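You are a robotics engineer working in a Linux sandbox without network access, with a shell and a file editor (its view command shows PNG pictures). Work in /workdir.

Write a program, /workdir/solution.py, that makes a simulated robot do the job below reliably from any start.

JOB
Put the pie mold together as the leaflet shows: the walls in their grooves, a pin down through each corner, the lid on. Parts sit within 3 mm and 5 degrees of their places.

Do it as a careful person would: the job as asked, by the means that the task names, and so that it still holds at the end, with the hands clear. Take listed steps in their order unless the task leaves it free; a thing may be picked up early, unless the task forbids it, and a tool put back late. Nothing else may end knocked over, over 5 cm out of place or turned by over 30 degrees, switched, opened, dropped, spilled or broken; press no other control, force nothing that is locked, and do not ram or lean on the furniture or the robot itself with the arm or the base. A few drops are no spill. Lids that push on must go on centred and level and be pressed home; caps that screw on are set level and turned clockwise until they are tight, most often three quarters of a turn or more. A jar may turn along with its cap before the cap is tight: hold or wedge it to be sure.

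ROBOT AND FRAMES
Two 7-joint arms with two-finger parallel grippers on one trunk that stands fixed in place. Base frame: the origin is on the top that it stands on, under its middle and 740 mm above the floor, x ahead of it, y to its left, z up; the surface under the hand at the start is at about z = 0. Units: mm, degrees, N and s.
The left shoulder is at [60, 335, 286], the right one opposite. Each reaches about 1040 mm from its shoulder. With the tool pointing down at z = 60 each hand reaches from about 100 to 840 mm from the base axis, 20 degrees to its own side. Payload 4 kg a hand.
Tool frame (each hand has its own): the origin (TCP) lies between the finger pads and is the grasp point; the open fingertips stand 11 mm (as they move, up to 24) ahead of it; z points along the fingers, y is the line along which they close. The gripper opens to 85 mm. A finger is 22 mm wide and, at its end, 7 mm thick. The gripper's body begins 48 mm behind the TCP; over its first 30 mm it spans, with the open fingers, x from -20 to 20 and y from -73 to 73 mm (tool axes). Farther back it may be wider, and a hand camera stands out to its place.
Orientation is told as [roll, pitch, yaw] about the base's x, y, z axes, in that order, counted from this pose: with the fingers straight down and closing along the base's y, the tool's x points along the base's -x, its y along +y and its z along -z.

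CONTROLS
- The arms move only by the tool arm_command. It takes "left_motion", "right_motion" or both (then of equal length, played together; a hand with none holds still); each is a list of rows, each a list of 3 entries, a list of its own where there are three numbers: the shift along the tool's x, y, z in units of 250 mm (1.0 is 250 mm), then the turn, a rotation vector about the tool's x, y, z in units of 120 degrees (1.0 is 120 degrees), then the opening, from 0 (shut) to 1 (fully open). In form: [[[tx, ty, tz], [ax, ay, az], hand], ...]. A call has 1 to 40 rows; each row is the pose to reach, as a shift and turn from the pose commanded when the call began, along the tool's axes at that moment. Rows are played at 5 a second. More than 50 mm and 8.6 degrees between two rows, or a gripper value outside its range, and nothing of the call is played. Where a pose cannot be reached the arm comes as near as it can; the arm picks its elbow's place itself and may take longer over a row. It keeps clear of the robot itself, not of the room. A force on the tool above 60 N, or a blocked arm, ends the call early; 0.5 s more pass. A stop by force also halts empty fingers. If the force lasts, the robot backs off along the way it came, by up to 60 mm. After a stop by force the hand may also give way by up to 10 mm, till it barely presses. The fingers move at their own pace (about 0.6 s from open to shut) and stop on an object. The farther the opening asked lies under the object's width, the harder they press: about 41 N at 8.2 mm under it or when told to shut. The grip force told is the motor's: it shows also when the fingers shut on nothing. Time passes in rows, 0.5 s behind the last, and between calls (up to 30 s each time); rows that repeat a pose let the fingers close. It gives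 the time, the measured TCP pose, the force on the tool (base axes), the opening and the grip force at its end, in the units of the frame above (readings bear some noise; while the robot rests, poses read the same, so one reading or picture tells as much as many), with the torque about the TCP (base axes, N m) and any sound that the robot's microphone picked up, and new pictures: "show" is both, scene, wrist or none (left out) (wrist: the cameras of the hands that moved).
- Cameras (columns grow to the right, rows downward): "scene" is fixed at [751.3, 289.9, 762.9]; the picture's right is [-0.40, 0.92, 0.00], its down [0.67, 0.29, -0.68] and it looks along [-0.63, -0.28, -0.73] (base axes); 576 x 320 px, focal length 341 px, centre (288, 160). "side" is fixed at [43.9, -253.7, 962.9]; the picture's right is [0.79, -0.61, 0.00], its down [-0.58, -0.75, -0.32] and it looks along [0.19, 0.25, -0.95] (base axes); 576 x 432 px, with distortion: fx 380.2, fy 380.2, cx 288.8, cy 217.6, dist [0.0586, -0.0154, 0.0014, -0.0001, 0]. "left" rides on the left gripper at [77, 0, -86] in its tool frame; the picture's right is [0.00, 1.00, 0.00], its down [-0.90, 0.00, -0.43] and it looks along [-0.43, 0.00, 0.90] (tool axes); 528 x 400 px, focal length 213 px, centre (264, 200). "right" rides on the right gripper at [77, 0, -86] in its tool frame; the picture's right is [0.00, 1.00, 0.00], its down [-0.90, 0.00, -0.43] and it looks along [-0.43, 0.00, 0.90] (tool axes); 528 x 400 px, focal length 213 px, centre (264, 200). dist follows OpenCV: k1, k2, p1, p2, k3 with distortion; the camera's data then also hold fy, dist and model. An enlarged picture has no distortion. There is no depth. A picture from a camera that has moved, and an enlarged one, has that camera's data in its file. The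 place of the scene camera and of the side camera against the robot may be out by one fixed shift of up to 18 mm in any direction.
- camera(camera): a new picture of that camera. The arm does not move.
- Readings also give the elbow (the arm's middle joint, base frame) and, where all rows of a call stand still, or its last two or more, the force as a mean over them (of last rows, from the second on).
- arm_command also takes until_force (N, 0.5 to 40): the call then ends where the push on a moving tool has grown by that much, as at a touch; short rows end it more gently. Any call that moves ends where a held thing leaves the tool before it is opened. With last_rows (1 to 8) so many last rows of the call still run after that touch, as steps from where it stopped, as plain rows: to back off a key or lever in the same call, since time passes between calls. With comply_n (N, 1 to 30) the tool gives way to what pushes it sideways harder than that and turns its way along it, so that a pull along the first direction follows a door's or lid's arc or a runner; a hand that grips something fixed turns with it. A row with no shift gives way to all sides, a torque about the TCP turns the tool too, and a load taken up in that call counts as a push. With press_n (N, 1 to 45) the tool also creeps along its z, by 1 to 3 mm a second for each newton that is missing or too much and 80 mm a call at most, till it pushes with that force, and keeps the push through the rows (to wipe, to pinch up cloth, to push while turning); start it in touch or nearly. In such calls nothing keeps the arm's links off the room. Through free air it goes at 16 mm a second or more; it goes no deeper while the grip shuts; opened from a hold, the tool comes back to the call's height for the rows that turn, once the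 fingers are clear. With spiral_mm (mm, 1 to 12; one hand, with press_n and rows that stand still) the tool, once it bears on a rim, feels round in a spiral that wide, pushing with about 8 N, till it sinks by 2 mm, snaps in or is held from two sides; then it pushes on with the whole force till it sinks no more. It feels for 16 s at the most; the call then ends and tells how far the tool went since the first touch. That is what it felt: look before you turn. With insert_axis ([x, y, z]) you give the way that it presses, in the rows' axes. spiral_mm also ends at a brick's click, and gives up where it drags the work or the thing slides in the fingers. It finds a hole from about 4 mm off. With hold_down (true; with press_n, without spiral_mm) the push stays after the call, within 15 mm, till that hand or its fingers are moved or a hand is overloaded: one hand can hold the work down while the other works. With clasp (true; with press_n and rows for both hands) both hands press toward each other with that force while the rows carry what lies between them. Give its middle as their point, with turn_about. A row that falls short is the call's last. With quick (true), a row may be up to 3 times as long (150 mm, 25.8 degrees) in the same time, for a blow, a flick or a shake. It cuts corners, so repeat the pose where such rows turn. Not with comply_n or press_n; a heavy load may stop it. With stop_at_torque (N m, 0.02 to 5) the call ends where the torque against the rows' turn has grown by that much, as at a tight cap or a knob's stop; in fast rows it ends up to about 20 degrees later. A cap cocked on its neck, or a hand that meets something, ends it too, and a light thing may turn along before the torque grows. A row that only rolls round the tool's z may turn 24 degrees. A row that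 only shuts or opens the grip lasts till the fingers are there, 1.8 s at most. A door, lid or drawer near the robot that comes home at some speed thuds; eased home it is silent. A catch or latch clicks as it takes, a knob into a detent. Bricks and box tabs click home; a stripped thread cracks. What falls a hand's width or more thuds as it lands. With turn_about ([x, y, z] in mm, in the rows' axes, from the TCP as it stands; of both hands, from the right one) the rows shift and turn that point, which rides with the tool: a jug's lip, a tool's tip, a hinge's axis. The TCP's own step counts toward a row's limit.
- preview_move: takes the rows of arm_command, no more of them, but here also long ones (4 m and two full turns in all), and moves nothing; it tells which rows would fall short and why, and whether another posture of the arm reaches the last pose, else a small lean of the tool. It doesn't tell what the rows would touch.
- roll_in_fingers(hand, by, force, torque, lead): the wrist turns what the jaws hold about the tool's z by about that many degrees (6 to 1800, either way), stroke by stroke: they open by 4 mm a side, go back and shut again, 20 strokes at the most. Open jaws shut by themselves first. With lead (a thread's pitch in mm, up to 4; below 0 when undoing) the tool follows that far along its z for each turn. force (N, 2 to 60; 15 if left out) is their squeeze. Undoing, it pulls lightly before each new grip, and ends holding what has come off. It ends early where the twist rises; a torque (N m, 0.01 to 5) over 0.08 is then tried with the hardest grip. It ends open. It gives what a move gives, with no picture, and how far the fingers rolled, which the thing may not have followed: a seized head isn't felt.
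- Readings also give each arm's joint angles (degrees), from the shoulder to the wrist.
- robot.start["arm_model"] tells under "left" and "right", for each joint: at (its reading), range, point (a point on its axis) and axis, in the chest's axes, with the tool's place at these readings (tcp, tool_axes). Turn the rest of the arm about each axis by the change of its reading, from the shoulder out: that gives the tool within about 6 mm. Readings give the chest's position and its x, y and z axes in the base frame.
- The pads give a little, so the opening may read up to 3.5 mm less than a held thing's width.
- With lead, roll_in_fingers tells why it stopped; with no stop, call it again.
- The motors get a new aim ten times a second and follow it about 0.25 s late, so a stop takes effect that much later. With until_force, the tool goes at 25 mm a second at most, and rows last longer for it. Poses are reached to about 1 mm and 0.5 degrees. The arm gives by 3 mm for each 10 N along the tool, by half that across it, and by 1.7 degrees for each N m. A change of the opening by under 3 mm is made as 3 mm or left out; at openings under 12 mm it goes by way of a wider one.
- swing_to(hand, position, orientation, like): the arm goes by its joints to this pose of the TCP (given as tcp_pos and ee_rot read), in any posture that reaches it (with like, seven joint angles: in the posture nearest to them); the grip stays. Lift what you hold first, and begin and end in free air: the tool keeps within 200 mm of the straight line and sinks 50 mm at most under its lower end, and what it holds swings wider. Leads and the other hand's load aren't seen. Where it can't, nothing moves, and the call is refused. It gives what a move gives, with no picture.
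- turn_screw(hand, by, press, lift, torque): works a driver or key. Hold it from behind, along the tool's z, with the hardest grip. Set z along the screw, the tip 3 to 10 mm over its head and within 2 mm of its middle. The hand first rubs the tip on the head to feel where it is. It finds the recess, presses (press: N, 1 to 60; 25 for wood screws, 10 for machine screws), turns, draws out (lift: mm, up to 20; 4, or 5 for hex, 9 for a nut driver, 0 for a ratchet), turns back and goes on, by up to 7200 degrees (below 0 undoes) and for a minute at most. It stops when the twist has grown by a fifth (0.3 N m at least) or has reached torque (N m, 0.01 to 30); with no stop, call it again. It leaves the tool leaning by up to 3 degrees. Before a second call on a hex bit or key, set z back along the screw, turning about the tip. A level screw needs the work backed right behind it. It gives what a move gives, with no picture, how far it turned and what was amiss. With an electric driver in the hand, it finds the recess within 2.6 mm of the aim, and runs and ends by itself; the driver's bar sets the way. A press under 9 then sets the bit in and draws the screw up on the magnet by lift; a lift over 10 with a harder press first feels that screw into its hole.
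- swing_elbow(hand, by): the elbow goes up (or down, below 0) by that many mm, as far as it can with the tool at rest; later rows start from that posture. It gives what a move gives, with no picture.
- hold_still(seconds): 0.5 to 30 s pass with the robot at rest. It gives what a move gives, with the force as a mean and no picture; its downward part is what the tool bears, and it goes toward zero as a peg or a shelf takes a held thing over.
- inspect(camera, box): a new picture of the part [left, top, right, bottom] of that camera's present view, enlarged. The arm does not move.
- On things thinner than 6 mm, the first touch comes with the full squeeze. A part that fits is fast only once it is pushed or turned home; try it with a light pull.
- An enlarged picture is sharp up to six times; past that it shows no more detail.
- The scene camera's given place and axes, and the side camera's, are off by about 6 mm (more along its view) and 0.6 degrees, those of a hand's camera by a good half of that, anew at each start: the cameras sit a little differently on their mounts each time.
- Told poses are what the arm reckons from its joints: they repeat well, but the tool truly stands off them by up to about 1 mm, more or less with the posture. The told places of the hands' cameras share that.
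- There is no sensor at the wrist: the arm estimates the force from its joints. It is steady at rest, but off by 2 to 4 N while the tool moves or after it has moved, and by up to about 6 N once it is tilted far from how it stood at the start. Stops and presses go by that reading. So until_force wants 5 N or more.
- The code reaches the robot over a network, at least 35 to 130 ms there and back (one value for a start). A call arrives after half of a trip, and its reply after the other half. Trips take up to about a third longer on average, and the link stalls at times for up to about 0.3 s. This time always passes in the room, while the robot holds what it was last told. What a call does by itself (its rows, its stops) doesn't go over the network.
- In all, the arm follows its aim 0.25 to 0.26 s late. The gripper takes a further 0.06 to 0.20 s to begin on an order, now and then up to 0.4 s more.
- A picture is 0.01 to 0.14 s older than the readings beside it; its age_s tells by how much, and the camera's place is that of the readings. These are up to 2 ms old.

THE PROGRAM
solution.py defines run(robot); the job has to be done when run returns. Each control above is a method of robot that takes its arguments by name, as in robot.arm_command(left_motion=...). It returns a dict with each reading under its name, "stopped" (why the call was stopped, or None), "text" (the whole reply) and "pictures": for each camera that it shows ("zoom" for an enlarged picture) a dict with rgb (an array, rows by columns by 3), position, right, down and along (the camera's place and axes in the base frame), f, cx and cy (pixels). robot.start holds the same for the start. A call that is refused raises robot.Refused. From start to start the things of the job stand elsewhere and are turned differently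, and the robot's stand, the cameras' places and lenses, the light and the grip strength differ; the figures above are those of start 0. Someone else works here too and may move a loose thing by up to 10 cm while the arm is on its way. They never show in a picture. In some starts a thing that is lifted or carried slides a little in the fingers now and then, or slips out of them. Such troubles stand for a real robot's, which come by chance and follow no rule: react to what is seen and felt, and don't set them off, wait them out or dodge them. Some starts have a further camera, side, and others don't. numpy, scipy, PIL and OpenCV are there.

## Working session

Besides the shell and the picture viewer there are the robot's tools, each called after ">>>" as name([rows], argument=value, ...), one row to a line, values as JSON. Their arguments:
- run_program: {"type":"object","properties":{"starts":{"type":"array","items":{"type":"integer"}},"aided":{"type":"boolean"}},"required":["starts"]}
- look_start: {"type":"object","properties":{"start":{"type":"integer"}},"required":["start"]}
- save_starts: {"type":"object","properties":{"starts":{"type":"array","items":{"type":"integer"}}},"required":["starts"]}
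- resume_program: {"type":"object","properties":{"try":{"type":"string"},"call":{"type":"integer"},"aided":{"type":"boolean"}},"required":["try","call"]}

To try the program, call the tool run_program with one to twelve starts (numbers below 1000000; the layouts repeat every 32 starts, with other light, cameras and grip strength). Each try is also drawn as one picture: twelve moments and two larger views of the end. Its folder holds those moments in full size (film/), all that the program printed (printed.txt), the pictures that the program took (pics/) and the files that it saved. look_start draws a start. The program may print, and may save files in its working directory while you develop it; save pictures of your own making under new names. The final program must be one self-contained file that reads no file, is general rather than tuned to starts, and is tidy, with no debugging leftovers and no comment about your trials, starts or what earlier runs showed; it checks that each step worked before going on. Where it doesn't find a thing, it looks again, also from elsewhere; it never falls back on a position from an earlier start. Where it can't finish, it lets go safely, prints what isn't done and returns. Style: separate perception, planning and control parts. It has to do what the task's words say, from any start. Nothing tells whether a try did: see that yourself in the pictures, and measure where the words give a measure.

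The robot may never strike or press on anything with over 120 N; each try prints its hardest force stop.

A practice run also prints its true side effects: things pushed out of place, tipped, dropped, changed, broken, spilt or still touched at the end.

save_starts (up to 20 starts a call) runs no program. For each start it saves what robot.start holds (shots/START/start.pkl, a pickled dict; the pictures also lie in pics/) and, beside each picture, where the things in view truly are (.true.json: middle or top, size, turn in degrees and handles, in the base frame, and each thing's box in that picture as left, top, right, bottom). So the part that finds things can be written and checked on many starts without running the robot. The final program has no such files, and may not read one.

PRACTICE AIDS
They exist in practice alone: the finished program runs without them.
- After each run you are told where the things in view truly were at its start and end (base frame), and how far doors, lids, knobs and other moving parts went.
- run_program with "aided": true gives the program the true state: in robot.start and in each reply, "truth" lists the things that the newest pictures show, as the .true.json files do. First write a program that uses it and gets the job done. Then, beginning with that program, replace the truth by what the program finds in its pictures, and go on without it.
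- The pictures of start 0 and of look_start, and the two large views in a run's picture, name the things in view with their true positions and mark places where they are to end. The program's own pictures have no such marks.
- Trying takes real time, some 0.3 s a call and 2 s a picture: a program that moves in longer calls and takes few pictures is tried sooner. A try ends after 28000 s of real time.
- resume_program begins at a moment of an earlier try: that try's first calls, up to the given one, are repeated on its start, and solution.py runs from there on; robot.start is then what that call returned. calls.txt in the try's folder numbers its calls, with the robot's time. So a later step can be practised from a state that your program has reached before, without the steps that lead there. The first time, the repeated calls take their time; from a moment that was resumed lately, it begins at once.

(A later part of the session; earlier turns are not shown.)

```bash
cd /workdir && cat src/30_vision.py src/40_search.py
```

```text
# ======================================================================================
# Perception: pictures, and fitting the shapes to their edges
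# ======================================================================================

DIRECTIONS = 12


def direction_bin(vectors, slack=0.0):
    return np.round(np.arctan2(vectors[..., 1], vectors[..., 0]) * (DIRECTIONS / np.pi) + slack).astype(int) % DIRECTIONS


class Shot:
    """One place of a camera, with the hand that blocks its view; all the pictures taken from there share it."""

    def __init__(self, place, hand=()):
        self.pose, self.hand = place, list(hand)


class View:
    """One picture with its edges."""

    def __init__(self, picture, shot):
        self.rgb, self.shot = picture["rgb"], shot
        self.focal, self.middle = picture["f"], np.array([picture["cx"], picture["cy"]]) - 0.5
        self.size = np.array(self.rgb.shape[1::-1])
        shade = cv2.GaussianBlur(np.log(self.rgb.astype(np.float32) + 14), (0, 0), 0.8)
        dx, dy = cv2.Scharr(shade, -1, 1, 0) / 32, cv2.Scharr(shade, -1, 0, 1) / 32
        # Edge energy with its direction as a doubled angle, so that the sign of the contrast drops out.
        energy = np.dstack([(dx * dx - dy * dy).mean(2), (2 * dx * dy).mean(2)])
        self.energy = cv2.GaussianBlur(energy, (0, 0), 0.5)
        self.grain = float(np.clip(np.percentile(np.linalg.norm(self.energy[::3, ::3], axis=2), 40) ** 0.5, 0.004, 0.016))

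    def edgels(self):
        """The pixels on edges, and the directions of these edges."""
        strength = np.sqrt(np.linalg.norm(self.energy, axis=2))
        angle = np.arctan2(self.energy[..., 1], self.energy[..., 0]) / 2
        normals = np.dstack([np.cos(angle), np.sin(angle)])
        pixels = np.dstack(np.meshgrid(*map(np.arange, self.size))).astype(np.float32)
        beside = np.maximum(*(cv2.remap(strength, pixels + side * normals, None, cv2.INTER_LINEAR) for side in (-1, 1)))
        ridge = (strength >= 0.97 * beside) & (strength > np.clip(6 * self.grain, 0.04, 0.06)) & self.contains(pixels)
        return pixels[ridge], normals[ridge][:, ::-1] * [-1, 1]

    def chamfer(self):
        """For each direction and pixel: how far away the nearest such edge is, in quarters of a pixel."""
        pixels, tangents = self.edgels
        maps = np.ones((DIRECTIONS, *self.size[::-1]), np.uint8)
        for slack in (-0.4, 0.4):
            maps[direction_bin(tangents, slack), pixels[:, 1].astype(int), pixels[:, 0].astype(int)] = 0
        return np.array([np.minimum(4 * cv2.distanceTransform(layer, cv2.DIST_L2, 3), 255) for layer in maps], np.uint8)

    def brass(self):
        """The pixels that are far yellower than the wood."""
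        shade = np.log(cv2.GaussianBlur(self.rgb.astype(np.float32), (0, 0), 0.8) + 14)
        yellow = (shade[..., 0] + shade[..., 1]) / 2 - shade[..., 2]
        mask = (yellow > max(np.percentile(yellow, 65), 0.25) + 0.33) & (shade[..., 0] - shade[..., 1] < 0.6 * yellow)
        return cv2.morphologyEx(mask.astype(np.uint8), cv2.MORPH_CLOSE, np.ones((3, 3))) > 0

    @staticmethod
    def told_pose(picture):
        axes = np.stack([picture["right"], picture["down"], picture["along"]], 1)
        return pose(picture["position"], Rotation.from_matrix(axes).as_matrix())

    @property
    def eye(self):
        return self.shot.pose[:3, 3]

    def project(self, points):
        """Pixels and depths of points in the base frame."""
        local = apply(inverse(self.shot.pose), points)
        depth = np.maximum(local[..., 2], 1e-3)
        return self.middle + self.focal * local[..., :2] / depth[..., None], depth

    def contains(self, pixels, margin=2):
        return ((pixels > margin) & (pixels < self.size - 1 - margin)).all(-1)

    def rays(self, pixels):
        local = np.concatenate([(np.asarray(pixels) - self.middle) / self.focal, np.ones(np.shape(pixels)[:-1] + (1,))], -1)
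        return local @ self.shot.pose[:3, :3].T

    def on_level(self, pixels, height):
        rays = self.rays(pixels)
        return self.eye + rays * ((height - self.eye[2]) / np.minimum(rays[..., 2:], -1e-3))

    def sees(self, points, others=()):
        """Which of the points are in the picture, and not behind the hand or the other bodies."""
        eye = self.eye
        pixels, depth = self.project(points)
        keep = self.contains(pixels) & (depth > 20)
        for other in [*others, *self.shot.hand]:
            if keep.any():
                lifted = points[keep] + 0.6 * unit(eye - points[keep])
                keep[keep] = ~other.hides(lifted, eye)
        return keep

    def may_see(self, body):
        pixel, depth = self.project(body.centre)
        return depth > 1 and self.contains(pixel, -1.5 * self.focal * body.shape.radius / depth)

    def outline(self, body, others=()):
        """The body's edges that show here: points, pixels, their normals, depths and weights."""
        points, along, contour = body.shape.outline(apply(inverse(body.pose), self.eye))
        points, along = apply(body.pose, points), along @ body.pose[:3, :3].T
        keep = self.sees(points, [other for other in others if other is not body])
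        points, along = points[keep], along[keep]
        pixels, depth = self.project(points)
        tangent = unit(self.project(points + 0.5 * along)[0] - pixels)
        return points, pixels, tangent[:, ::-1] * [-1, 1], depth, np.where(contour[keep], 1.0, 0.5)

    def edge_offsets(self, pixels, normals, spread):
        """For each pixel: where along its normal an edge lies, within about spread, and how surely."""
        steps = np.arange(-np.ceil(2.5 * spread.max()) - 1, np.ceil(2.5 * spread.max()) + 1.1, 0.67)
        line = (pixels[:, None] + steps[:, None] * normals[:, None]).astype(np.float32)
        tangent = (normals[:, None, ::-1] * [-1.5, 1.5]).astype(np.float32)
        energy = sum(cv2.remap(self.energy, line + side * tangent, None, cv2.INTER_LINEAR) for side in (-1, 0, 1)) / 3
        doubled = np.stack([normals[:, 0] ** 2 - normals[:, 1] ** 2, 2 * normals[:, 0] * normals[:, 1]], 1)
        aligned = (energy * doubled[:, None]).sum(2)
        strength = np.sqrt(np.maximum(3 * aligned - 2 * np.linalg.norm(energy, axis=2), 0))
        before, here, after = strength[:, :-2], strength[:, 1:-1], strength[:, 2:]
        peak = (here > before) & (here >= after)
        offsets = steps[1:-1] + 0.335 * (before - after) / np.minimum(before - 2 * here + after, -1e-9) * peak
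        weights = peak * here ** 3 / (here ** 3 + (2.5 * self.grain) ** 3) * np.exp(-0.5 * (offsets / spread[:, None]) ** 2)
        best = weights.argmax(1)
        rows = np.arange(len(best))
        share = weights ** 2
        return (share * offsets).sum(1) / (share.sum(1) + 1e-12), weights[rows, best]


class Body:
    """A shape at a pose."""

    def __init__(self, shape, place):
        self.shape, self.pose, self.match = shape, place, 0.0

    @property
    def centre(self):
        return apply(self.pose, self.shape.centre)

    def hides(self, points, eye):
        centre, rays = self.centre - eye, points - eye
        share = np.clip(rays @ centre / (rays * rays).sum(1), 0, 1)
        hidden = np.linalg.norm(share[:, None] * rays - centre, axis=1) < self.shape.radius
        if hidden.any():
            back = inverse(self.pose)
            hidden[hidden] = self.shape.hides(apply(back, points[hidden]), apply(back, eye))
        return hidden

    @property
    def cloud(self):
        return apply(self.pose, self.shape.cloud)

    @property
    def corners(self):
        return apply(self.pose, list(itertools.product(*self.shape.bounds.T)))

    @property
    def lean(self):
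        return angle_between(self.pose[:3, 2], Z)

    def clearance(self, points, enough=30.0):
        """How near the points come to the body (below 0 inside), up to enough."""
        points = apply(inverse(self.pose), points)
        points = points[((points > self.shape.bounds[0] - enough) & (points < self.shape.bounds[1] + enough)).all(1)]
        return min(self.shape.distance(points).min(), enough) if len(points) else enough


class Belief:
    """Where a body is thought to be, and by how much (mm, degrees) that may be off along a frame's axes."""

    def __init__(self, anchor, spreads, frame=None):
        frame = pose(anchor[:3, 3]) if frame is None else frame
        self.anchor, self.pivot = anchor, frame[:3, 3]
        self.scatter = np.kron(np.eye(2), frame[:3, :3]) * np.asarray(spreads, float)

    def stiffness(self, point):
        """The inverse covariance of twists about the point."""
        root = np.linalg.inv(carry_over(self.pivot, point) @ self.scatter)
        return root.T @ root


def edge_evidence(view, body, others, reach, pivot):
    """Normal equations for a twist of the body about the pivot, from the edges within about reach (mm) of its outline."""
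    points, pixels, normals, depth, weights = view.outline(body, others)
    if len(points) < 4:
        return np.zeros((6, 6)), np.zeros(6)
    scale = view.focal / depth
    spread = np.maximum(reach * scale, 0.9)
    offsets, sure = view.edge_offsets(pixels, normals, spread)
    slope = -(normals * (pixels - view.middle)).sum(1, keepdims=True) / view.focal
    push = scale[:, None] * np.hstack([normals, slope]) @ view.shot.pose[:3, :3].T
    jacobian = np.hstack([push, np.cross(points - pivot, push) * np.pi / 180])
    trust = weights * sure / (0.5 ** 2 + (0.35 * scale) ** 2 + (0.5 * spread) ** 2) / 4
    return (jacobian.T * trust) @ jacobian, jacobian.T @ (trust * offsets)


def adjust(bodies, views, belief, reaches, others=(), trust_size=True):
    """Moves the bodies together until their outlines lie on the pictures' edges; the belief is about the first.

    Unless trust_size is set, how large a body looks tells nothing of its distance.
    """
    for reach in reaches:
        pivot = bodies[0].pose[:3, 3]
        matrix = belief.stiffness(pivot)
        vector = matrix @ twist_between(bodies[0].pose, belief.anchor)
        for view, body in itertools.product(views, bodies):
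            if view.may_see(body):
                stiffness, pull = edge_evidence(view, body, others, reach, pivot)
                if not trust_size:
                    ray = np.concatenate([unit(belief.pivot - view.eye), np.zeros(3)])
                    share = stiffness @ ray / (ray @ stiffness @ ray + 0.01)
                    stiffness, pull = stiffness - np.outer(share, stiffness @ ray), pull - share * (ray @ pull)
                matrix, vector = matrix + stiffness, vector + pull
        step = np.linalg.solve(matrix + 0.05 / (0.5 + reach) * np.eye(6), vector)
        for body in bodies:
            body.pose = twisted_about(body.pose, step, pivot)
# ======================================================================================
# Perception: searching the table for the parts
# ======================================================================================

def resting(shape, axes, floor):
    """The pose with these axes that has the shape's middle over the origin and its lowest point on floor."""
    middle = axes @ shape.centre
    return pose([-middle[0], -middle[1], floor - (shape.skeleton @ axes[2]).min()], axes)


def stances(shape):
    """The ways in which a part may stand or lie."""
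    if shape is LEAFLET:
        return [pose(3 * Z, turn(X, -30))]
    if shape not in NAMES:
        return [np.eye(4)]
    leans = {LID: (0,), LONG_WALL: (0, 95, -90), SHORT_WALL: (0, 95, -80)}[shape]
    return [resting(shape, turn(X, lean), floor) for lean in leans for floor in (0, BOARD_TOP)]


def level_edges(shape, stance, count=64):
    """An even choice of the level edges that show from above."""
    eyes = [apply(inverse(stance), [x, y, 450.0]) for x in (-150, 150) for y in (-150, 150)]
    points, along, _ = (np.concatenate(column) for column in zip(*map(shape.outline, eyes)))
    points, along = apply(stance, points), along @ stance[:3, :3].T
    level = np.flatnonzero((np.abs(along[:, 2]) < 0.3) & (points[:, 2] < 100))
    picked = level[np.linspace(0, len(level) - 1, count).astype(int)]
    return points[picked], along[picked]


def unexplained_edges(view, bodies):
    """The view's edge pixels, and their directions, that belong to none of the bodies."""
    taken = np.zeros(view.size[::-1], np.uint8)
    for body in filter(view.may_see, bodies):
        _, pixels, normals, depth, _ = view.outline(body, bodies)
        reach = normals[:, ::-1] * [-0.6, 0.6] * (body.shape.spacing * view.focal / depth)[:, None]
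        cv2.polylines(taken, np.stack([pixels - reach, pixels + reach], 1).round().astype(np.int32), False, 1, 3)
    pixels, tangents = view.edgels
    keep = taken[pixels[:, 1].astype(int), pixels[:, 0].astype(int)] == 0
    return pixels[keep], tangents[keep]


class Relief:
    """Where the views agree that a level edge runs, cell by cell over a piece of the table."""

    CELL, STOREY = 3.0, 6.0

    def __init__(self, views, region, known):
        self.low, self.known = np.asarray(region[0], float), known
        self.size = np.ceil((region[1] - self.low) / self.CELL).astype(int)
        self.shots = {}
        for view in views:
            self.shots.setdefault(view.shot, {})[view] = unexplained_edges(view, known)
        self.levels = {}

    def level(self, storey):
        if storey not in self.levels:
            height = storey * self.STOREY
            coarse = np.maximum(self.size // 6, 2)
            spots = np.dstack(np.meshgrid(*((np.arange(n) + 0.5) / n for n in coarse))) * self.size * self.CELL + self.low
            spots = np.insert(spots.reshape(-1, 2), 2, height, axis=1)
            large = [body for body in self.known if body.shape.bounds[1, 2] > 150]
            votes, voters = np.zeros((DIRECTIONS, *self.size[::-1]), np.float32), np.float32(1)
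            for edges in self.shots.values():
                seen = np.any([view.sees(spots, large) for view in edges], 0).reshape(coarse[::-1])
                if seen.any():
                    seen = cv2.resize(seen.astype(np.float32), tuple(self.size))
                    votes += self._laid_out(edges, height) * seen
                    voters = voters + seen
            self.levels[storey] = votes / voters
        return self.levels[storey]

    def _laid_out(self, edges, height):
        """The edges of one shot on a level, less what their clutter would match by chance."""
        layers = np.zeros((DIRECTIONS, *self.size[::-1]), np.float32)
        for view, (pixels, tangents) in edges.items():
            points = view.on_level(pixels, height)[:, :2]
            along = view.on_level(pixels + tangents, height)[:, :2] - points
            cells = np.round((points - self.low) / self.CELL).astype(int)
            inside = ((cells >= 0) & (cells < self.size)).all(1)
            for slack in (-0.3, 0.3):
                layers[direction_bin(along[inside], slack), cells[inside, 1], cells[inside, 0]] = 1
< truncated lines 300-307 >
...f.low) / self.CELL).astype(int)
        if (cells < 0).any() or (cells >= self.size).any():
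            return 1.0
        return self.level(1)[:, cells[:, 1], cells[:, 0]].max()

    def candidates(self, shape, stance, count):
        """The bodies, in a stance shifted and turned on the table, that fit the edges best."""
        points, along = level_edges(shape, stance)
        pad = int(np.abs(points[:, :2]).max() * 1.5 / self.CELL) + 1
        storeys = np.round(points[:, 2] / self.STOREY).astype(int)
        padded = {s: np.pad(self.level(s), ((0, 0), (pad, pad), (pad, pad))) for s in set(storeys)}
        yaws = np.arange(0, 180 if shape in (BASE, LID) else 360, np.clip(400 / shape.radius, 2, 7.5))
        fits = np.zeros((len(yaws), *self.size[::-1]), np.float32)
        for fit, yaw in zip(fits, yaws):
            axes = turn(Z, yaw)
            cells = np.round((points @ axes.T)[:, :2] / self.CELL).astype(int) + pad
            for storey, direction, (x, y) in zip(storeys, direction_bin(along @ axes.T), cells):
                fit += padded[storey][direction, y:y + self.size[1], x:x + self.size[0]]
        found = []
        for _ in range(count):
            index, y, x = np.unravel_index(fits.argmax(), fits.shape)
            found.append(Body(shape, pose([*(self.low + self.CELL * np.array([x, y])), 0], turn(Z, yaws[index])) @ stance))
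            near = int(0.4 * shape.radius / self.CELL)
            fits[(index + np.arange(-4, 5)) % len(yaws), max(y - near, 0):y + near, max(x - near, 0):x + near] = 0
        return found


def edge_match(views, bodies, tolerance, others=(), pivot=np.zeros(3), twists=np.zeros((1, 6)), count=80):
    """How well the bodies' outlines lie on edges, after each of the twists about the pivot."""
    axes = Rotation.from_rotvec(twists[:, 3:], degrees=True).as_matrix()
    found, total = np.zeros(len(twists)), len(bodies[0].shape.edges) / 8
    for view, body in itertools.product(views, bodies):
        points, _, normals, depth, weights = view.outline(body, others)
        if len(points) < 8:
            continue
        share = max(1.0, len(points) / count)
        picked = np.arange(0, len(points) - 0.5, share).astype(int)
        back = inverse(view.shot.pose)
        local = (points[picked] - pivot) @ (back[:3, :3] @ axes).transpose(0, 2, 1) + apply(back, pivot + twists[:, :3])[:, None]
        pixels = np.clip(np.round(view.middle + view.focal * local[..., :2] / local[..., 2:]), 0, view.size - 1).astype(int)
        away = view.chamfer[direction_bin(normals[picked, ::-1] * [1, -1]), pixels[..., 1], pixels[..., 0]] / 4
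        spread = np.maximum(tolerance * view.focal / depth[picked], 1.0)
        found += share * (1 / (1 + (away / spread) ** 2)) @ weights[picked]
        total += share * weights[picked].sum()
    return found / total


def shake_into_place(bodies, views, belief, tolerances, others=(), samples=200):
    """A random search that moves the bodies together and narrows down on the best match. Gives that match."""
    random = np.random.default_rng(0)
    cover, gone, pivot = belief.scatter @ belief.scatter.T, np.zeros(6), belief.pivot
    stiffness = belief.stiffness(pivot)
    for tolerance in tolerances:
        twists = random.multivariate_normal(np.zeros(6), cover, samples)
        twists[0] = 0
        match = edge_match(views, bodies, tolerance, others, pivot + gone[:3], twists)
        stray = (((gone + twists) @ stiffness) * (gone + twists)).sum(1)
        best = twists[np.argsort(0.002 * stray - match)[:samples // 10]]
        step = np.average(best, 0, weights=1 / (1 + np.arange(len(best))))
        for body in bodies:
            body.pose = twisted_about(body.pose, step, pivot + gone[:3])
        cover, gone = 0.3 * cover + 0.7 * np.cov(best.T) + 0.3 * np.outer(step, step), gone + step
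    return match.max()


def camera_error(views, tool):
    """How the camera truly sits against the place told for it, from views of the open fingers."""
    told, spreads = views[0].shot.pose, np.array([3, 3, 6, 0.35, 0.35, 0.35])
    fits = [Body(OPEN_FINGERS, shifted(tool, depth * told[:3, 2])) for depth in (-7, 0, 7)]
    for fingers in fits:
        shake_into_place([fingers], views, Belief(tool, spreads, told), np.geomspace(3, 0.4, 10), samples=400)
        adjust([fingers], views, Belief(tool, 3 * spreads, told), np.geomspace(0.6, 0.2, 8))
    best = max(fits, key=lambda fingers: edge_match(views, [fingers], 0.4)[0])
    return inverse(told) @ tool @ inverse(best.pose) @ told


def best_views(views, body, count, others=()):
    """The views that show the body largest, one from each shot."""
    def worth(view):
        points = apply(body.pose, body.shape.skeleton[::max(1, len(body.shape.skeleton) // 20)])
        return view.sees(points, others).mean() ** 2 * view.focal / np.linalg.norm(view.eye - body.centre)

    ranked = sorted(((worth(view), i) for i, view in enumerate(views) if view.may_see(body)), reverse=True)
    chosen = {}
    for value, index in ranked:
        if value > 0.15 * ranked[0][0]:
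            chosen.setdefault(views[index].shot, views[index])
    return list(chosen.values())[:count]


def overlap(first, second):
    """Whether two bodies claim the same room."""
    if np.linalg.norm(first.centre - second.centre) > first.shape.radius + second.shape.radius:
        return False
    inside = np.abs(apply(inverse(second.pose) @ first.pose, first.shape.skeleton) - second.shape.centre)
    return (inside < (second.shape.bounds[1] - second.shape.bounds[0]) / 2 + 2).all(1).mean() > 0.3


def plausible(body, known):
    """Whether the body rests on or near the table without cutting through it or the known bodies."""
    cloud = body.cloud
    cuts = [(other.shape.distance(apply(inverse(other.pose), cloud)) < min(-1.2, 2 - other.shape.spacing / 2)).mean()
            for other in known if other is not body and other.clearance(cloud) < 0]
    return -5 < cloud[:, 2].min() < 75 and sum(cuts) < 0.03 and not any(
        other.shape is LEAFLET and other.clearance(cloud) < 1 for other in known)


def fit_load(load, pads, views, others, steady=False):
    """The load where views show it in the fingers. Unless it is known to be steady, it may have slid down or tipped."""
    pin, spin = load.shape is PIN, 3.0 if load.shape is LID else 0.2
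    across = unit(pads[:3, 1] * [1, 1, 0])
    upright = pose(pads[:3, 3], np.stack([np.cross(across, Z), across, Z], 1))

    def fit(slide, tip, along, down, pitch):
        body = Body(load.shape, twisted_about(load.pose, np.concatenate([-slide * Z, tip * across]), pads[:3, 3]))
        belief = Belief(body.pose, (0.1 if pin and not steady else along, 0.25, down, 0.3, 0.05 if pin else pitch, spin), upright)
        adjust([body], views, belief, [*np.geomspace(1.6, 0.3, 7), 0.3, 0.25, 0.25], others, trust_size=not pin)
        body.match = edge_match(views, [body], 0.35, others, count=300)[0]
        return body

    if steady:
        return fit(0, 0, 1.5, 0.2, 0.3)
    held = fit(0, 0, 1.0, 0.7, 0.6)
    moved = [fit(slide, 0, 1.2, 8, 3) for slide in range(0, 19, 3)]
    moved += [fit(0, tip, 1.2, 2, 5) for tip in (-15, -10, -5, 5, 10, 15) if not pin]
    best = max([held, *moved], key=lambda body: body.match)
    shift, swivel = np.linalg.norm(best.centre - held.centre), gap(best.pose, held.pose)[1]
    log("   load held %.2f" % held.match, "slid", [("%.2f" % b.match, "%.1f" % (b.centre - load.centre)[2]) for b in moved])  # DEV
    return best if shift > 2.5 or swivel > 2 or best.match > held.match + 0.04 else held


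def fit_point(pin, pads, view):
    """Tips a held pin between the pads until its point lies where the view shows it."""
    axis, across = pin.pose[:3, 2], pads[:3, 1]
    point = pose(pin.pose[:3, 3], np.stack([np.cross(across, axis), across, axis], 1))
    if apply(inverse(point), view.eye)[0] < 0:
        point = point @ pose(axes=turn(Z, 180))

    def fit(twist):
        _, pixels, normals, _, _ = view.outline(Body(PIN_POINT, twisted_about(point, twist, pads[:3, 3])))
        if len(pixels) < len(PIN_POINT.edges):
            return 0.0
        sure = view.edge_offsets(pixels, normals, np.full(len(pixels), 0.8))[1]
        return sure.reshape(2, -1).mean(1).prod() / (1 + (np.linalg.norm(twist) / 6) ** 2)

    twists = [np.concatenate([np.zeros(3), tip * across]) for tip in np.arange(-12, 12, 0.1)]
    best = max(twists, key=fit)
    log("   point %.1f %.2f" % (best[3:] @ across, fit(best)), "second %.2f" % max(fit(t) for t in twists if np.linalg.norm(t - best) > 0.8))  # DEV
    if fit(best) > 0.05:
        pin.pose = twisted_about(pin.pose, best, pads[:3, 3])


def fit_bore(guess, height, view, others):
    """The middle of a knuckle's bore that shows near the guess, given that its top is at this height."""
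    bore = Body(BORE, pose(view.on_level(view.project(guess)[0], height)))
    belief = Belief(bore.pose, (1, 1, 0.01, 0.01, 0.01, 0.01))
    shake_into_place([bore], [view], belief, (0.6, 0.4, 0.3), others)
    adjust([bore], [view], belief, (0.4, 0.3, 0.2, 0.2), others)
    log("   bore", (bore.pose[:3, 3] - guess).round(1), (bore.pose - belief.anchor)[:2, 3].round(1), "%.2f" % edge_match([view], [bore], 0.3, others)[0])  # DEV
    return bore.pose[:3, 3]


def flipped(body):
    """The poses in which a wall fills the same room the other way round."""
    return [Body(body.shape, twisted_about(body.pose, np.concatenate([np.zeros(3), 180 * axis]), body.centre)) for axis in body.pose[:3, :3].T]


def rough_belief(body, wide=1.0):
    """How far a thing on the table may truly be from a rough pose."""
    across, spin = 3 * wide, 200 / body.shape.radius * wide
    if body.shape not in (*NAMES, LEAFLET):
        return Belief(level(body.pose), (across, across, 1.0, 0.25, 0.25, spin))
    if body.shape is PIN:
        head, sink = pose(apply(body.pose, PIN_HEAD_MIDDLE * Z)), body.pose[2, 3] - BOARD_TOP
        if body.lean < 30 and abs(sink) < 5:
            return Belief(shifted(body.pose, -sink * Z), (across, across, 0.1, 1.5, 1.5, 6), head)
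        return Belief(body.pose, (across, across, across, 6, 6, 6), head)
    lean = {LEAFLET: 0.7, LID: 2.5}.get(body.shape, 6.0) * wide
    return Belief(body.pose, (across, across, across, lean, lean, spin), pose(body.centre))


def polish(body, views, others, belief=None, finest=1.0):
    """Fits a roughly placed body to the views and notes how well it matches."""
    belief = belief or rough_belief(body)
    views = best_views(views, body, 6, others) if len(views) > 4 else views
    shake_into_place([body], views, belief, np.geomspace(3.5, 1.3 * finest, 7), others)
    adjust([body], views, belief, finest * np.array([1.5, 1.2, 1, 1, 1]), others)
    body.match = edge_match(views, [body], 1.2 * finest, others)[0]
    return body


def right_way_round(body, views, others, finest=1.0):
    """The best fit of a wall among the ways round that it may be."""
    rivals = [polish(rival, views, others, finest=finest) for rival in flipped(body)] if body.shape in WALLS else []
    return max([body, *rivals], key=lambda rival: rival.match)


def search(shape, views, region, known, count=1, hints=()):
    """Up to count bodies of this shape in the region, the likeliest first, leaving out the known ones."""
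    if shape is PIN:
        return search_pins(views, region, known)[:count]
    relief = Relief(views, region, known)
    guesses = [body for stance in stances(shape) for body in relief.candidates(shape, stance, 12 if shape is LEAFLET else 2 + 2 * count)]
    guesses += [Body(shape, hint.pose) for hint in hints if hint.shape is shape]
    guesses = [body for body in guesses if not any(overlap(body, other) for other in known)]
    for body in guesses:
        body.match = shake_into_place([body], best_views(views, body, 4, known), rough_belief(body), (3, 2), known, 120)
    guesses = [polish(body, views, known) for body in sorted(guesses, key=lambda body: -body.match)[:1 + 4 * count]]
    guesses = [body for body in guesses if shape is LEAFLET or plausible(body, known)]
    found = []
    while guesses and len(found) < count:
        found.append(right_way_round(max(guesses, key=lambda body: body.match), views, known))
        guesses = [body for body in guesses if not overlap(body, found[-1])]
    return found


def brass_heads(views, region, known):
    """The middles of the pins' heads that at least two shots agree on, with their votes."""
    screens = [body for body in known if body.shape.bounds[1, 2] > 150]
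    points = []
    for view in views:
        _, _, stats, middles = cv2.connectedComponentsWithStats(view.brass.astype(np.uint8))
        for area, middle in zip(stats[1:, cv2.CC_STAT_AREA], middles[1:]):
            line = np.array([view.on_level(middle, height) for height in range(4, 120, 2)])
            size = area * (view.project(line[0])[1] / view.focal) ** 2
            if 50 < size < 1200 and view.sees(line[:1], screens)[0]:
                points.append(line)
    points = np.concatenate(points or [np.zeros((0, 3))])
    points = points[((points[:, :2] > region[0]) & (points[:, :2] < region[1])).all(1)]
    votes, voters = {}, {}
    for view in views:
        pixels, depth = view.project(points)
        seen = view.sees(points, screens)
        x, y = np.clip(pixels.round(), 0, view.size - 1).astype(int).T
        inside = cv2.distanceTransform(view.brass.astype(np.uint8), cv2.DIST_L2, 3)[y, x] * depth / view.focal
        votes[view.shot] = np.maximum(votes.get(view.shot, 0), seen * np.sqrt(np.minimum(inside / 6, 1)))
        voters[view.shot] = np.maximum(voters.get(view.shot, 0), seen)
    support = sum(votes.values()) / (sum(voters.values()) + 1.0) * (sum(vote > 0 for vote in votes.values()) >= 2)
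    heads = []
    while len(points) and support.max() > 0.35:
        best = support.argmax()
        near = np.linalg.norm(points - points[best], axis=1) < 28
        heads.append((points[near & (support > 0.9 * support[best])].mean(0), support[best]))
        support[near] = 0
    return heads


def search_pins(views, region, known):
    """All pins in the region, standing or lying, the likeliest first, leaving out the known ones."""
    pins = []
    for head, support in brass_heads(views, region, known):
        stands = [np.eye(3)] if head[2] > 40 else [turn(Z, yaw) @ turn(Y, 85) for yaw in range(0, 360, 10)]
        guesses = [Body(PIN, pose(head - PIN_HEAD_MIDDLE * axes[:, 2], axes)) for axes in stands]
        if not any(other.shape is PIN and other.clearance(head[None]) < 3 for other in known):
            near = best_views(views, guesses[0], 6, known)
            pin = max(guesses, key=lambda guess: edge_match(near, [guess], 2.5, known)[0])
            polish(pin, views, [*known, Body(SOCKET, pin.pose)] if pin.lean < 30 else known, rough_belief(pin, 0.4))
            pin.match = support
            pins.append(pin)
    return pins
```

```bash
cd /workdir && sed -n 78,92p src/40_search.py; cat src/45_table.py src/50_arm.py
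```

```text
            along = view.on_level(pixels + tangents, height)[:, :2] - points
            cells = np.round((points - self.low) / self.CELL).astype(int)
            inside = ((cells >= 0) & (cells < self.size)).all(1)
            for slack in (-0.3, 0.3):
                layers[direction_bin(along[inside], slack), cells[inside, 1], cells[inside, 0]] = 1
        for layer in layers:
            layer[:] = np.minimum(2.2 * cv2.GaussianBlur(layer, (0, 0), 1.0), 1)
            layer -= 0.7 * cv2.blur(layer, (13, 13))
        return layers

    def clutter(self, points):
        """The strongest edge on the table under any of the points."""
        cells = np.round((points[:, :2] - self.low) / self.CELL).astype(int)
        if (cells < 0).any() or (cells >= self.size).any():
            return 1.0
# ======================================================================================
# Perception: what is known of the things on the table
# ======================================================================================

TABLE_REGION = np.array([(20.0, -500), (880, 600)])
LEAST_MATCH = {LEAFLET: 0.4, BASE: 0.3, LID: 0.35, LONG_WALL: 0.33, SHORT_WALL: 0.33, PIN: 0.5}


class Table:
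    """The mold's base, the parts that are in their places on it, the loose parts, and the obstacles."""

    def __init__(self, arm_roots):
        self.fixtures = [Body(ARM_FOOT, pose(root)) for root in arm_roots] + [Body(TRUNK, np.eye(4))]
        self.leaflet, self.base, self.relief = None, None, None
        self.sockets, self.loose, self.placed = [], [], {}

    @property
    def mold(self):
        return [self.base, *self.placed.values()] if self.base else []

    @property
    def due(self):
        """The kind of part whose turn it is, or None once all are in place."""
        return next((place.shape for place in PLACES if place not in self.placed), None)

    def bodies(self, *left_out):
        stand = [self.leaflet, Body(EASEL, level(self.leaflet.pose))] if self.leaflet else []
        return [body for body in (*self.fixtures, *stand, *self.sockets, *self.mold, *self.loose) if body not in left_out]

    def obstacles(self, *left_out):
        """The bodies, and a screen behind the leaflet, where the table ends and furniture may stand."""
        return self.bodies(*left_out) + ([Body(BACKDROP, level(self.leaflet.pose))] if self.leaflet else [])

    def goal(self, place, spin=0.0):
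        return self.base.pose @ place.pose @ pose(axes=turn(Z, spin))

    def nearest_goal(self, place, part):
        return min((self.goal(place, spin) for spin in place.turns), key=lambda goal: gap(goal, part.pose)[1])

    def open_places(self, shape):
        return [place for place in PLACES if place.shape is shape and place not in self.placed]

    def goals(self, shape):
        return [self.goal(place, spin) for place in self.open_places(shape) for spin in place.turns]

    def missing(self, shape, held=()):
        return max(0, len(self.open_places(shape)) - sum(part.shape is shape for part in (*self.loose, *held)))

    def in_the_way(self):
        """The loose parts that lie where the mold is to grow."""
        return [part for part in self.loose if Body(MOLD_ROOM, self.base.pose).clearance(part.cloud) < 4]

    def is_free(self, part):
        """Whether the table is bare, as far as the last survey saw, where this part would be."""
        things = np.vstack([body.corners[:, :2] for body in self.bodies()]).astype(np.float32)
        hull = cv2.convexHull(things)
        if any(cv2.pointPolygonTest(hull, tuple(corner[:2]), False) < 0 for corner in part.corners):
            return False
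        low, high = part.shape.bounds + [[-6], [6]]
        spread = np.stack(np.meshgrid(*(np.arange(a, b + 3, 4.0) for a, b in zip(low, high))), -1).reshape(-1, 3)
        return self.relief.clutter(apply(part.pose, spread)) < 0.2

    # ---------------------------------------------------------------------------- the mold

    def locate_mold(self, views, others=(), spread=1.0, finest=1.0):
        """Fits the base with all that is on it. Gives how well they match."""
        others = [*self.bodies(), *others]
        for place, part in self.placed.items():
            part.pose = self.nearest_goal(place, part)
        belief = rough_belief(self.base, spread)
        shake_into_place(self.mold, views, belief, np.geomspace(3.5 * spread, 1.2 * finest, 7), others)
        adjust(self.mold, views, belief, finest * np.array([1.5, 1.2, 1]), others)
        adjust([self.base], views, Belief(self.base.pose, (0.5, 0.5, 0.5, 0.1, 0.1, 0.3)), [finest] * 3, others)
        for part in self.placed.values():
            play = Belief(part.pose, (0.7, 0.7, 0.4, 0.7, 0.4, 0.4), part.pose)
            adjust([part], views, play, finest * np.array([1.5, 1.2, 1, 1, 1]), others)
        return edge_match(views, self.mold, 1.2 * finest, others)[0]

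    def search_mold(self, views):
        """Looks all over the table for the base with what is on it."""
        shape = assembly(self.placed) if self.placed else BASE
        found = search(shape, views, TABLE_REGION, self.bodies(*self.mold), hints=self.mold and [Body(shape, self.base.pose)])
        log("  search mold", [(body.match, body.centre) for body in found])  # DEV
        if found and found[0].match > LEAST_MATCH[BASE]:
            for part in self.placed.values():
                part.pose = found[0].pose @ inverse(self.base.pose) @ part.pose
            self.base = Body(BASE, found[0].pose)

    def misfits(self, views):
        """For each filled place: how far (mm) the part is beside it and above it, and how well it matches.

        Each shot is first brought into line with the mold, so that the arm's own errors drop out.
        """
        shots = {}
        for view in views:
            shots.setdefault(view.shot, []).append(view)
        for shot, own in shots.items():
            before = self.base.pose
            self.locate_mold(own, spread=0.6, finest=0.7)
            for earlier in itertools.takewhile(lambda other: other is not shot, shots):
                earlier.pose = self.base.pose @ inverse(before) @ earlier.pose
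        found = {}
        for place, part in self.placed.items():
            goal = Body(part.shape, self.nearest_goal(place, part))
            polish(part, views, self.bodies(), Belief(goal.pose, (1.5, 1.5, 2.5, 2, 2, 1), pose(goal.centre)), 0.7)
            rises = [part.centre - goal.centre] if part.shape is PIN else part.corners - goal.corners
            found[place] = np.linalg.norm((part.centre - goal.centre)[:2]), np.max(rises, 0)[2], part.match
            log("  misfit", descr(part), np.round(found[place], 1))  # DEV
        return found

    # ---------------------------------------------------------------------------- the loose parts

    def find_leaflet(self, views):
        found = search(LEAFLET, views, TABLE_REGION, self.bodies())
        self.leaflet = found[0] if found and found[0].match > LEAST_MATCH[LEAFLET] else None

    def take_stock(self, views, held):
        """Finds the loose parts anew in views of the whole table."""
        hints, self.loose = self.loose, []
        for shape in (LID, PIN, LONG_WALL, SHORT_WALL):
            if self.missing(shape, held):
                found = search(shape, views, TABLE_REGION, self.bodies(), self.missing(shape, held), hints)
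                log("  find", [descr(body) for body in found])  # DEV
                self.loose += [body for body in found if body.match > LEAST_MATCH[shape]]
            if shape is PIN and not self.sockets:
                self.sockets = [Body(SOCKET, pin.pose) for pin in self.loose if pin.shape is PIN and pin.lean < 30]
        self.relief = Relief(views, TABLE_REGION, self.bodies())

    def refresh(self, part, views, finest=0.7):
        """Fits a loose part to close views. Tells whether it is still there."""
        others = self.bodies(part)
        if part.shape is PIN:
            found = search_pins(views, part.centre[:2] + [[-45], [45]], others)
            best = min(found, key=lambda pin: np.linalg.norm(pin.centre - part.centre), default=Body(PIN, part.pose))
        else:
            best = right_way_round(polish(Body(part.shape, part.pose), views, others, finest=finest), views, others, finest)
        log("  refresh", descr(best))  # DEV
        snap("refresh", views, [best], others)  # DEV
        if best.match > LEAST_MATCH[part.shape]:
            part.pose, part.match = best.pose, best.match
        return best.match > LEAST_MATCH[part.shape]
# ======================================================================================
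# Planning: the arms' kinematics
# ======================================================================================

class Chain:
    """One arm's joints."""

    def __init__(self, model, chest):
        self.at, self.limits = np.array(model["at"]), np.array(model["range"])
        self.points = apply(chest, model["point"])
        self.axes = unit(np.array(model["axis"]) @ chest[:3, :3].T)
        self.tool = chest @ pose(model["tcp"], Rotation.from_matrix(np.array(model["tool_axes"]).T).as_matrix())
        self.root = self.points[0] * [1, 1, 0]

    def forward(self, joints):
        """For rows of joint angles: the tool's place and axes, and each joint's point and axis."""
        axes, shift = np.tile(np.eye(3), (len(joints), 1, 1)), np.zeros((len(joints), 3))
        points, directions = [], []
        for point, axis, angle in zip(self.points, self.axes, np.radians(joints - self.at).T):
            points.append(axes @ point + shift)
            directions.append(axes @ axis)
            cross = cross_matrix(axis)
            axes = axes @ (np.eye(3) + np.sin(angle)[:, None, None] * cross + (1 - np.cos(angle))[:, None, None] * (cross @ cross))
            shift = points[-1] - axes @ point
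        return axes @ self.tool[:3, 3] + shift, axes @ self.tool[:3, :3], np.stack(points, 1), np.stack(directions, 1)

    def solve(self, targets, joints, rounds=25):
        """Joint angles that reach each target from a first guess each, and whether they do."""
        targets, joints = np.asarray(targets), np.array(joints, float)
        for _ in range(rounds):
            place, axes, points, directions = self.forward(joints)
            spin = Rotation.from_matrix(targets[:, :3, :3] @ axes.transpose(0, 2, 1)).as_rotvec()
            error = np.hstack([(targets[:, :3, 3] - place) / 300, spin])
            jacobian = np.concatenate([np.cross(directions, place[:, None] - points) / 300, directions], 2)
            square = jacobian.transpose(0, 2, 1) @ jacobian + 0.002 * np.eye(6)
            step = np.degrees(jacobian @ np.linalg.solve(square, error[..., None]))[..., 0]
            joints += step / np.maximum(1, np.abs(step).max(1, keepdims=True) / 30)
        return joints, np.abs(error).max(1) < 0.003

    def strain(self, joints):
        """How awkward postures are; infinite outside the joints' ranges."""
        margin = np.minimum(joints - self.limits[:, 0], self.limits[:, 1] - joints)
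        cost = (np.maximum(0, 1 - margin / [30, 20, 30, 12, 30, 15, 50]) ** 2).sum(-1) * 3
        cost += (joints[..., 0] / 150) ** 2 + (joints[..., 2] / 90) ** 2 + (joints[..., 4] / 120) ** 2
        cost += np.maximum(0, 1 - np.abs(joints[..., 5]) / 25) + np.maximum(0, 1 - joints[..., 3] / 40)
        return np.where(margin.min(-1) > 2, cost, np.inf)

    def postures(self, targets, swivels=(0,)):
        """For each target the easiest posture, with the elbow swung out by one of swivels, and its strain."""
        targets = np.asarray(targets)
        wrists = targets[:, :3, 3] - WRIST_BACK * targets[:, :3, 2] - self.root
        bearing = np.degrees(np.arctan2(wrists[:, 1], wrists[:, 0])) * self.axes[0, 2]
        seeds = np.array([[[b - 0.8 * swivel, 25, swivel, 90, 0, 65, 0] for swivel in swivels] for b in bearing]).reshape(-1, 7)
        targets = np.repeat(targets, len(swivels), 0)
        axes = self.forward(seeds)[1]
        roll = np.einsum("ni,nij->nj", targets[:, :3, 0], axes)
        seeds[:, 6] = np.degrees(np.arctan2(roll[:, 1], roll[:, 0])) * np.sign(self.axes[6] @ self.tool[:3, 2])
        joints, reached = self.solve(targets, seeds)
        joints = (joints + 180) % 360 - 180
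        strain = np.where(reached, self.strain(joints), np.inf).reshape(-1, len(swivels))
        return joints.reshape(-1, len(swivels), 7)[np.arange(len(strain)), strain.argmin(1)], strain.min(1)

    def poses(self, joints):
        return [pose(place, axes) for place, axes in zip(*self.forward(np.atleast_2d(joints))[:2])]
```

```bash
cd /workdir && cat src/55_plan.py
```

```text
# ======================================================================================
# Planning: grasps, viewpoints and routes
# ======================================================================================

CRUISE = 108.0


def tool_down(position=(0, 0, 0), yaw=0.0, pitch=0.0):
    return pose(position, turn(Z, yaw) @ turn(Y, pitch) @ TOOL_DOWN)


def straight(start, goal, step=45.0, spin_step=8.0):
    """Poses from start (left out) to goal, close enough together for rows."""
    twist = twist_between(start, goal)
    count = int(max(1, np.ceil(np.linalg.norm(twist[:3]) / step), np.ceil(np.linalg.norm(twist[3:]) / spin_step)))
    return [twisted(start, twist * (i + 1) / count) for i in range(count)]


class Room:
    """The things that a hand and its load have to keep clear of."""

    def __init__(self, bodies):
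        self.points = np.vstack([body.cloud for body in bodies])

    def clearance(self, tools, opening, load=None):
        """The least clearance over the tool's poses; load is a body in the tool's frame."""
        riders = [Body(hand_shape(round(opening)), np.eye(4))] + ([load] if load else [])
        return min(Body(rider.shape, tool @ rider.pose).clearance(self.points) for tool in tools for rider in riders)


def lowest(tool, opening, load=None):
    """The height of the lowest point of a hand and its load."""
    riders = [Body(hand_shape(round(opening)), np.eye(4))] + ([load] if load else [])
    return min(apply(tool @ rider.pose, rider.shape.skeleton)[:, 2].min() for rider in riders)


def crowding(clearance):
    """What it costs to come this near to something."""
    return np.inf if clearance < 1.5 else 40 / clearance ** 1.3


class Grasp:
    """Where the tool stands in a part's frame, how wide the part is there, and how far the fingers open."""

    def __init__(self, pads, approach, closing, depth, width, opening, cost=0.0):
        """pads is the point between the pads, depth how far the fingertips reach past it."""
        axes = np.stack([np.cross(closing, approach), closing, approach], 1)
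        self.tool, self.pads = pose(pads + (depth - fingertip(width)) * approach, axes), pose((fingertip(width) - depth) * Z)
        self.width, self.opening, self.cost = width, opening, cost
        self.release, self.flat = min(width + 16, FULL_OPENING), abs(approach[2]) < 0.1

    def clamped(self, load):
        """A load's pose in the tool's frame once the pads have centred it and, unless it is round, lined it up."""
        planned = inverse(self.tool)
        twist = twist_between(self.pads, load.pose @ self.tool @ self.pads) * [1, 0, 1, 0, 1, load.shape is LID]
        return twisted_about(planned, twist, self.pads[:3, 3])


def top_grasps(shape, offsets, pitches):
    """Grasps of a wall by its upper edge."""
    return [Grasp(np.array([offset, 0, WALL_HEIGHT - 14]), turn(Y, pitch) @ -Z, side * Y, 15, WALL_THICKNESS, opening,
                  abs(offset) / 25 + abs(pitch) / 20 + (34 - opening) / 30)
            for offset in offsets for pitch in pitches for side in (1, -1) for opening in (34, 22)]


def flat_grasps(wall):
    """Grasps of a lying wall by two opposite edges that leave its upper edge free for the other hand."""
    approach = -np.sign(wall.pose[2, 1]) * Y
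    if wall.shape is SHORT_WALL:
        return [Grasp(height * Z, approach, side * X, 7, 2 * SHORT_WALL.half_plate, FULL_OPENING, abs(height - 26) / 20)
                for height in (26, 18) for side in (1, -1)]
    return [Grasp(np.array([offset, 0, WALL_HEIGHT / 2]), approach, side * Z, 7, WALL_HEIGHT, 79, abs(offset) / 25)
            for offset in (-42, -30, 30, 42) for side in (1, -1)]


def grasps(part):
    """The ways to take a part as it stands or lies."""
    if part.shape in WALLS and part.lean > 45:
        return flat_grasps(part)
    if part.shape is LONG_WALL:
        return top_grasps(LONG_WALL, (0, -25, 25), (0, -20, 20))
    if part.shape is SHORT_WALL:
        return top_grasps(SHORT_WALL, (0,), (0, -11, 11, -20, 20))
    if part.shape is LID:
        return [Grasp((LID_HEIGHT - 8) * Z, -Z, turn(Z, yaw) @ Y, 10, KNOB_WIDTH, 50, 0.3 * (yaw % 90 != 0)) for yaw in range(0, 360, 45)]
    if part.lean < 30:
        return [Grasp(PIN_HEAD_MIDDLE * Z, -Z, turn(Z, yaw) @ Y, 7.5, PIN_HEAD_WIDTH, 38) for yaw in range(0, 360, 30)]
    across = unit(np.cross(part.pose[2, :3], Z))
    return [Grasp(PIN_HEAD_MIDDLE * Z, turn(across, -pitch) @ -Z, side * across, 3, PIN_HEAD_WIDTH, 34, abs(pitch - 50) / 20)
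            for pitch in (40, 50, 60) for side in (1, -1)]


def reaching_costs(arm, tools):
    """The strain of taking each pose and one above it, and the postures for the poses."""
    joints, strain = arm.chain.postures([*tools, *(shifted(tool, 90 * Z) for tool in tools)])
    return strain.reshape(2, -1).max(0), joints[:len(tools)]


def picking_cost(tool, grasp, room):
    way = [backed_off(tool, distance) for distance in (0, 20, 45, 90)]
    return grasp.cost + crowding(min(room.clearance(way, grasp.opening), room.clearance(way[:1], grasp.width) + 1))


def placing_cost(tool, grasp, room):
    return crowding(room.clearance([tool, shifted(tool, 25 * Z), shifted(tool, 90 * Z)], grasp.release))


def cheapest(options, dear_cost):
    """The least of options (cost, ...) once dear_cost, which is never below 0, is added; None if all are barred."""
    best, least = None, np.inf
    for cost, *option in sorted(options, key=lambda option: option[0]):
        if cost >= least:
            break
        total = cost + dear_cost(*option)
        if total < least:
            best, least = option, total
    return None if best is None else (least, *best)


def plan_transfer(part, goals, arms, room):
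    """(cost, arm, grasp) for taking the part to one of the goals, or None."""
    ways, options = grasps(part), []
    picks = [picking_cost(part.pose @ grasp.tool, grasp, room) for grasp in ways]
    pairs = [(i, goal) for i in range(len(ways)) if np.isfinite(picks[i]) for goal in goals]
    for arm in arms if pairs else ():
        at_pick, pick_joints = reaching_costs(arm, [part.pose @ grasp.tool for grasp in ways])
        at_goal, goal_joints = reaching_costs(arm, [goal @ ways[i].tool for i, goal in pairs])
        for (i, goal), strain, joints in zip(pairs, at_goal, goal_joints):
            effort = np.abs(joints - pick_joints[i]).max() / 200 + 0.7 * arm.parked
            options.append((picks[i] + at_pick[i] + strain + effort, arm, ways[i], goal))
    best = cheapest(options, lambda arm, grasp, goal: placing_cost(goal @ grasp.tool, grasp, room))
    return best and best[:3]


def plan_delivery(arm, goals, room):
    """The index of the goal that the arm best brings its load to, or None."""
    tools = [goal @ inverse(arm.load.pose) for goal in goals]
    strains, joints = reaching_costs(arm, tools)
    options = [(strain + np.abs(posture - arm.joints).max() / 200, index) for index, (strain, posture) in enumerate(zip(strains, joints))]
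    best = cheapest(options, lambda index: placing_cost(tools[index], arm.grasp, room))


def plan_meeting(shape, giver, hold, taker, goals, room):
    """(cost, the wall's pose, the taker's grasp) for passing on a wall that is held flat, or None."""
    offset = 0 if shape is SHORT_WALL else hold.tool[0, 3] - 52 * np.sign(hold.tool[0, 3])
    meetings, options = [], []
    for x, bearing in itertools.product((270, 340), (-25, 0, 25)):
        away = turn(Z, bearing) @ (-giver.side * Y)
        up, facing = unit(away + Z), unit(away - Z) * hold.tool[1, 2]
        meetings.append(pose((x, 0, 190), np.stack([np.cross(facing, up), facing, up], 1)))
    giving = reaching_costs(giver, [meeting @ hold.tool for meeting in meetings])[0]
    giving_hand = Room([Body(hand_shape(round(FULL_OPENING)), hold.tool)])
    for take in top_grasps(shape, (offset,), (0,)):
        onward = min(reaching_costs(taker, [goal @ take.tool for goal in goals])[0].min(), 5.0)
        cost = take.cost + crowding(giving_hand.clearance([take.tool], take.opening)) + onward
        taking = reaching_costs(taker, [backed_off(meeting @ take.tool, 40) for meeting in meetings])[0]
        options += [(cost + strain, meeting, take) for strain, meeting in zip(giving + taking, meetings)]

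    def crowded(meeting, take):
        return crowding(room.clearance([backed_off(meeting @ grasp.tool, back) for grasp in (hold, take) for back in (0, 90)], 60) - 10)

    return cheapest(options, crowded)


def plan_pick(part, goals, arms, room):
    """(cost, arm, grasp) for the start of a part's way to one of the goals, or None."""
    if not grasps(part)[0].flat:
        direct = plan_transfer(part, goals, arms, room) if goals else None
        lift = plan_transfer(part, [shifted(part.pose, 60 * Z)], arms, room)
        return min(filter(None, [direct, lift and (lift[0] + 15, *lift[1:])]), key=lambda plan: plan[0], default=None)
    options = []
    for (giver, taker), hold in itertools.product(itertools.permutations(arms), grasps(part)):
        tool = part.pose @ hold.tool
        options.append((reaching_costs(giver, [tool])[0][0] + picking_cost(tool, hold, room) + 0.3 * giver.parked, giver, hold, taker))
    best = cheapest(options, lambda giver, hold, taker: (plan_meeting(part.shape, giver, hold, taker, goals or [part.pose], room) or [np.inf])[0])
    return best and best[:3]


def plan_rest(arm, arms, table):
    """A pose for the load on a bare spot of the table, from where it can go on to its place; or None."""
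    shape, room = arm.load.shape, Room(table.obstacles())
    as_held = TOOL_DOWN @ inverse(arm.grasp.tool)[:3, :3]
    stance = resting(shape, as_held if arm.grasp.flat else np.eye(3), 0)
    mold = Body(MOLD_ROOM, table.base.pose)
    spots = [Body(shape, pose((x, y, 0), turn(Z, yaw)) @ stance)
             for x in range(130, 560, 20) for y in range(-330, 450, 20) for yaw in range(0, 180, 45)]
    spots = [spot for spot in spots if table.is_free(spot) and mold.clearance(spot.cloud, 50) > 30]
    spots += [Body(shape, twisted_about(spot.pose, np.array([0, 0, 0, 0, 0, 180]), spot.centre)) for spot in spots]
    tools = [spot.pose @ inverse(arm.load.pose) for spot in spots]
    strains = reaching_costs(arm, tools)[0] if spots else []
    options = sorted(((strain + np.linalg.norm(spot.centre - mold.centre) / 100, spot, tool)
                      for strain, spot, tool in zip(strains, spots, tools)), key=lambda option: option[0])

    def onward(spot, tool):
        cost = crowding(spot.clearance(room.points) - 10) + placing_cost(tool, arm.grasp, room)
        if np.isfinite(cost) and not arm.grasp.flat:
            cost += min((plan_transfer(spot, table.goals(shape), arms, room) or [30])[0], 30) / 2
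        return cost

    best = cheapest(options[:300], onward)
    return best and best[1].pose


def plan_viewpoint(arm, eyes, points, room):
    """A tool pose that has the camera at one of the eyes (the earlier the better), seeing the points; or None."""
    turns = [tool_down(yaw=yaw, pitch=pitch) for yaw in range(0, 360, 30) for pitch in (-15, 0, 15)]
    tools = [shifted(tool, eye - (tool @ arm.camera)[:3, 3]) for eye in eyes for tool in turns]
    joints, strains = arm.chain.postures(tools)
    options = []
    for index, (tool, posture, strain) in enumerate(zip(tools, joints, strains)):
        pixels = arm.pixels(tool, points)[0] / arm.frame
        seen = ((pixels > 0.02) & (pixels < [0.98, 0.57])).all(1).mean()
        effort = 0 if arm.parked else np.abs(posture - arm.joints).max() / 100
        options.append((strain + effort + 8 * (1 - seen) + 0.6 * (index // len(turns)), tool))
    best = cheapest(options, lambda tool: crowding(room.clearance([tool], FULL_OPENING) - 15))


def lean_and_yaw(tool):
    """A tool's orientation as the shortest lean from straight down (a rotation vector) and a yaw."""
    lean = unit(np.cross(-Z, tool[:3, 2])) * angle_between(-Z, tool[:3, 2])
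    upright = Rotation.from_rotvec(-lean, degrees=True).as_matrix() @ tool[:3, :3] @ TOOL_DOWN
    return lean, heading(upright[:, 0])


def cruise(start, goal, stops, extra_turn, floor, opening, load):
    """A path over the stops (x, y) with everything above floor: up, across while turning, and down."""
    (lean_a, yaw_a), (lean_b, yaw_b) = lean_and_yaw(start), lean_and_yaw(goal)
    spin = (yaw_b - yaw_a + 180) % 360 - 180
    spin -= extra_turn * 360 * np.sign(spin)
    corners = np.array([start[:2, 3], *stops, goal[:2, 3]])
    covered = np.concatenate([[0], np.cumsum(np.linalg.norm(np.diff(corners, axis=0), axis=1) + 1e-6)])
    count = int(max(covered[-1] / 40, abs(start[2, 3] - goal[2, 3]) / 40, (abs(spin) + np.linalg.norm(lean_b - lean_a)) / 7.5)) + 1
    path = [start]
    for share in np.linspace(0, 1, count + 1):
        axes = Rotation.from_rotvec(lean_a + share * (lean_b - lean_a), degrees=True).as_matrix() @ turn(Z, yaw_a + share * spin) @ TOOL_DOWN
        place = [np.interp(share * covered[-1], covered, column) for column in corners.T]
        tool = pose([*place, start[2, 3] + share * (goal[2, 3] - start[2, 3])], axes)
        tool = shifted(tool, max(0, floor - lowest(tool, opening, load)) * Z)
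        path += straight(path[-1], tool) if sum(gap(path[-1], tool)) > 0.5 else []
    return path[1:] + straight(path[-1], goal)


def plan_routes(arm, goal, room):
    """Paths from where the arm is to the goal that are clear and keep its joints easy, the best first."""
    middle = (arm.aim[:2, 3] + goal[:2, 3]) / 2
    detours = [[], [middle + 90 * unit(middle - arm.chain.root[:2])], [(290, 0)], [(360, 120 * arm.side)]]
    for limit, floor, stops, extra_turn in itertools.product((5, 15), (CRUISE, 190, 290), detours, (0, 1)):
        path = cruise(arm.aim, goal, stops, extra_turn, floor, arm.opening, arm.load)
        joints, strains = arm.chain.postures([arm.aim, *path])
        smooth = np.abs(np.diff(np.vstack([arm.joints, joints])[:, 6])).max() < 100
        if smooth and strains[1:].max() < max(limit, strains[0], strains[-1]) + 0.5 and np.isfinite(strains[1:]).all():
            high = [tool for tool in path if lowest(tool, arm.opening, arm.load) > CRUISE - 1]
            needed = min(15, *(room.clearance([tool], arm.opening, arm.load) - 1 for tool in high[:1] + high[-1:])) if high else 0
            if not high or room.clearance(high, arm.opening, arm.load) >= needed:
                yield path
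```

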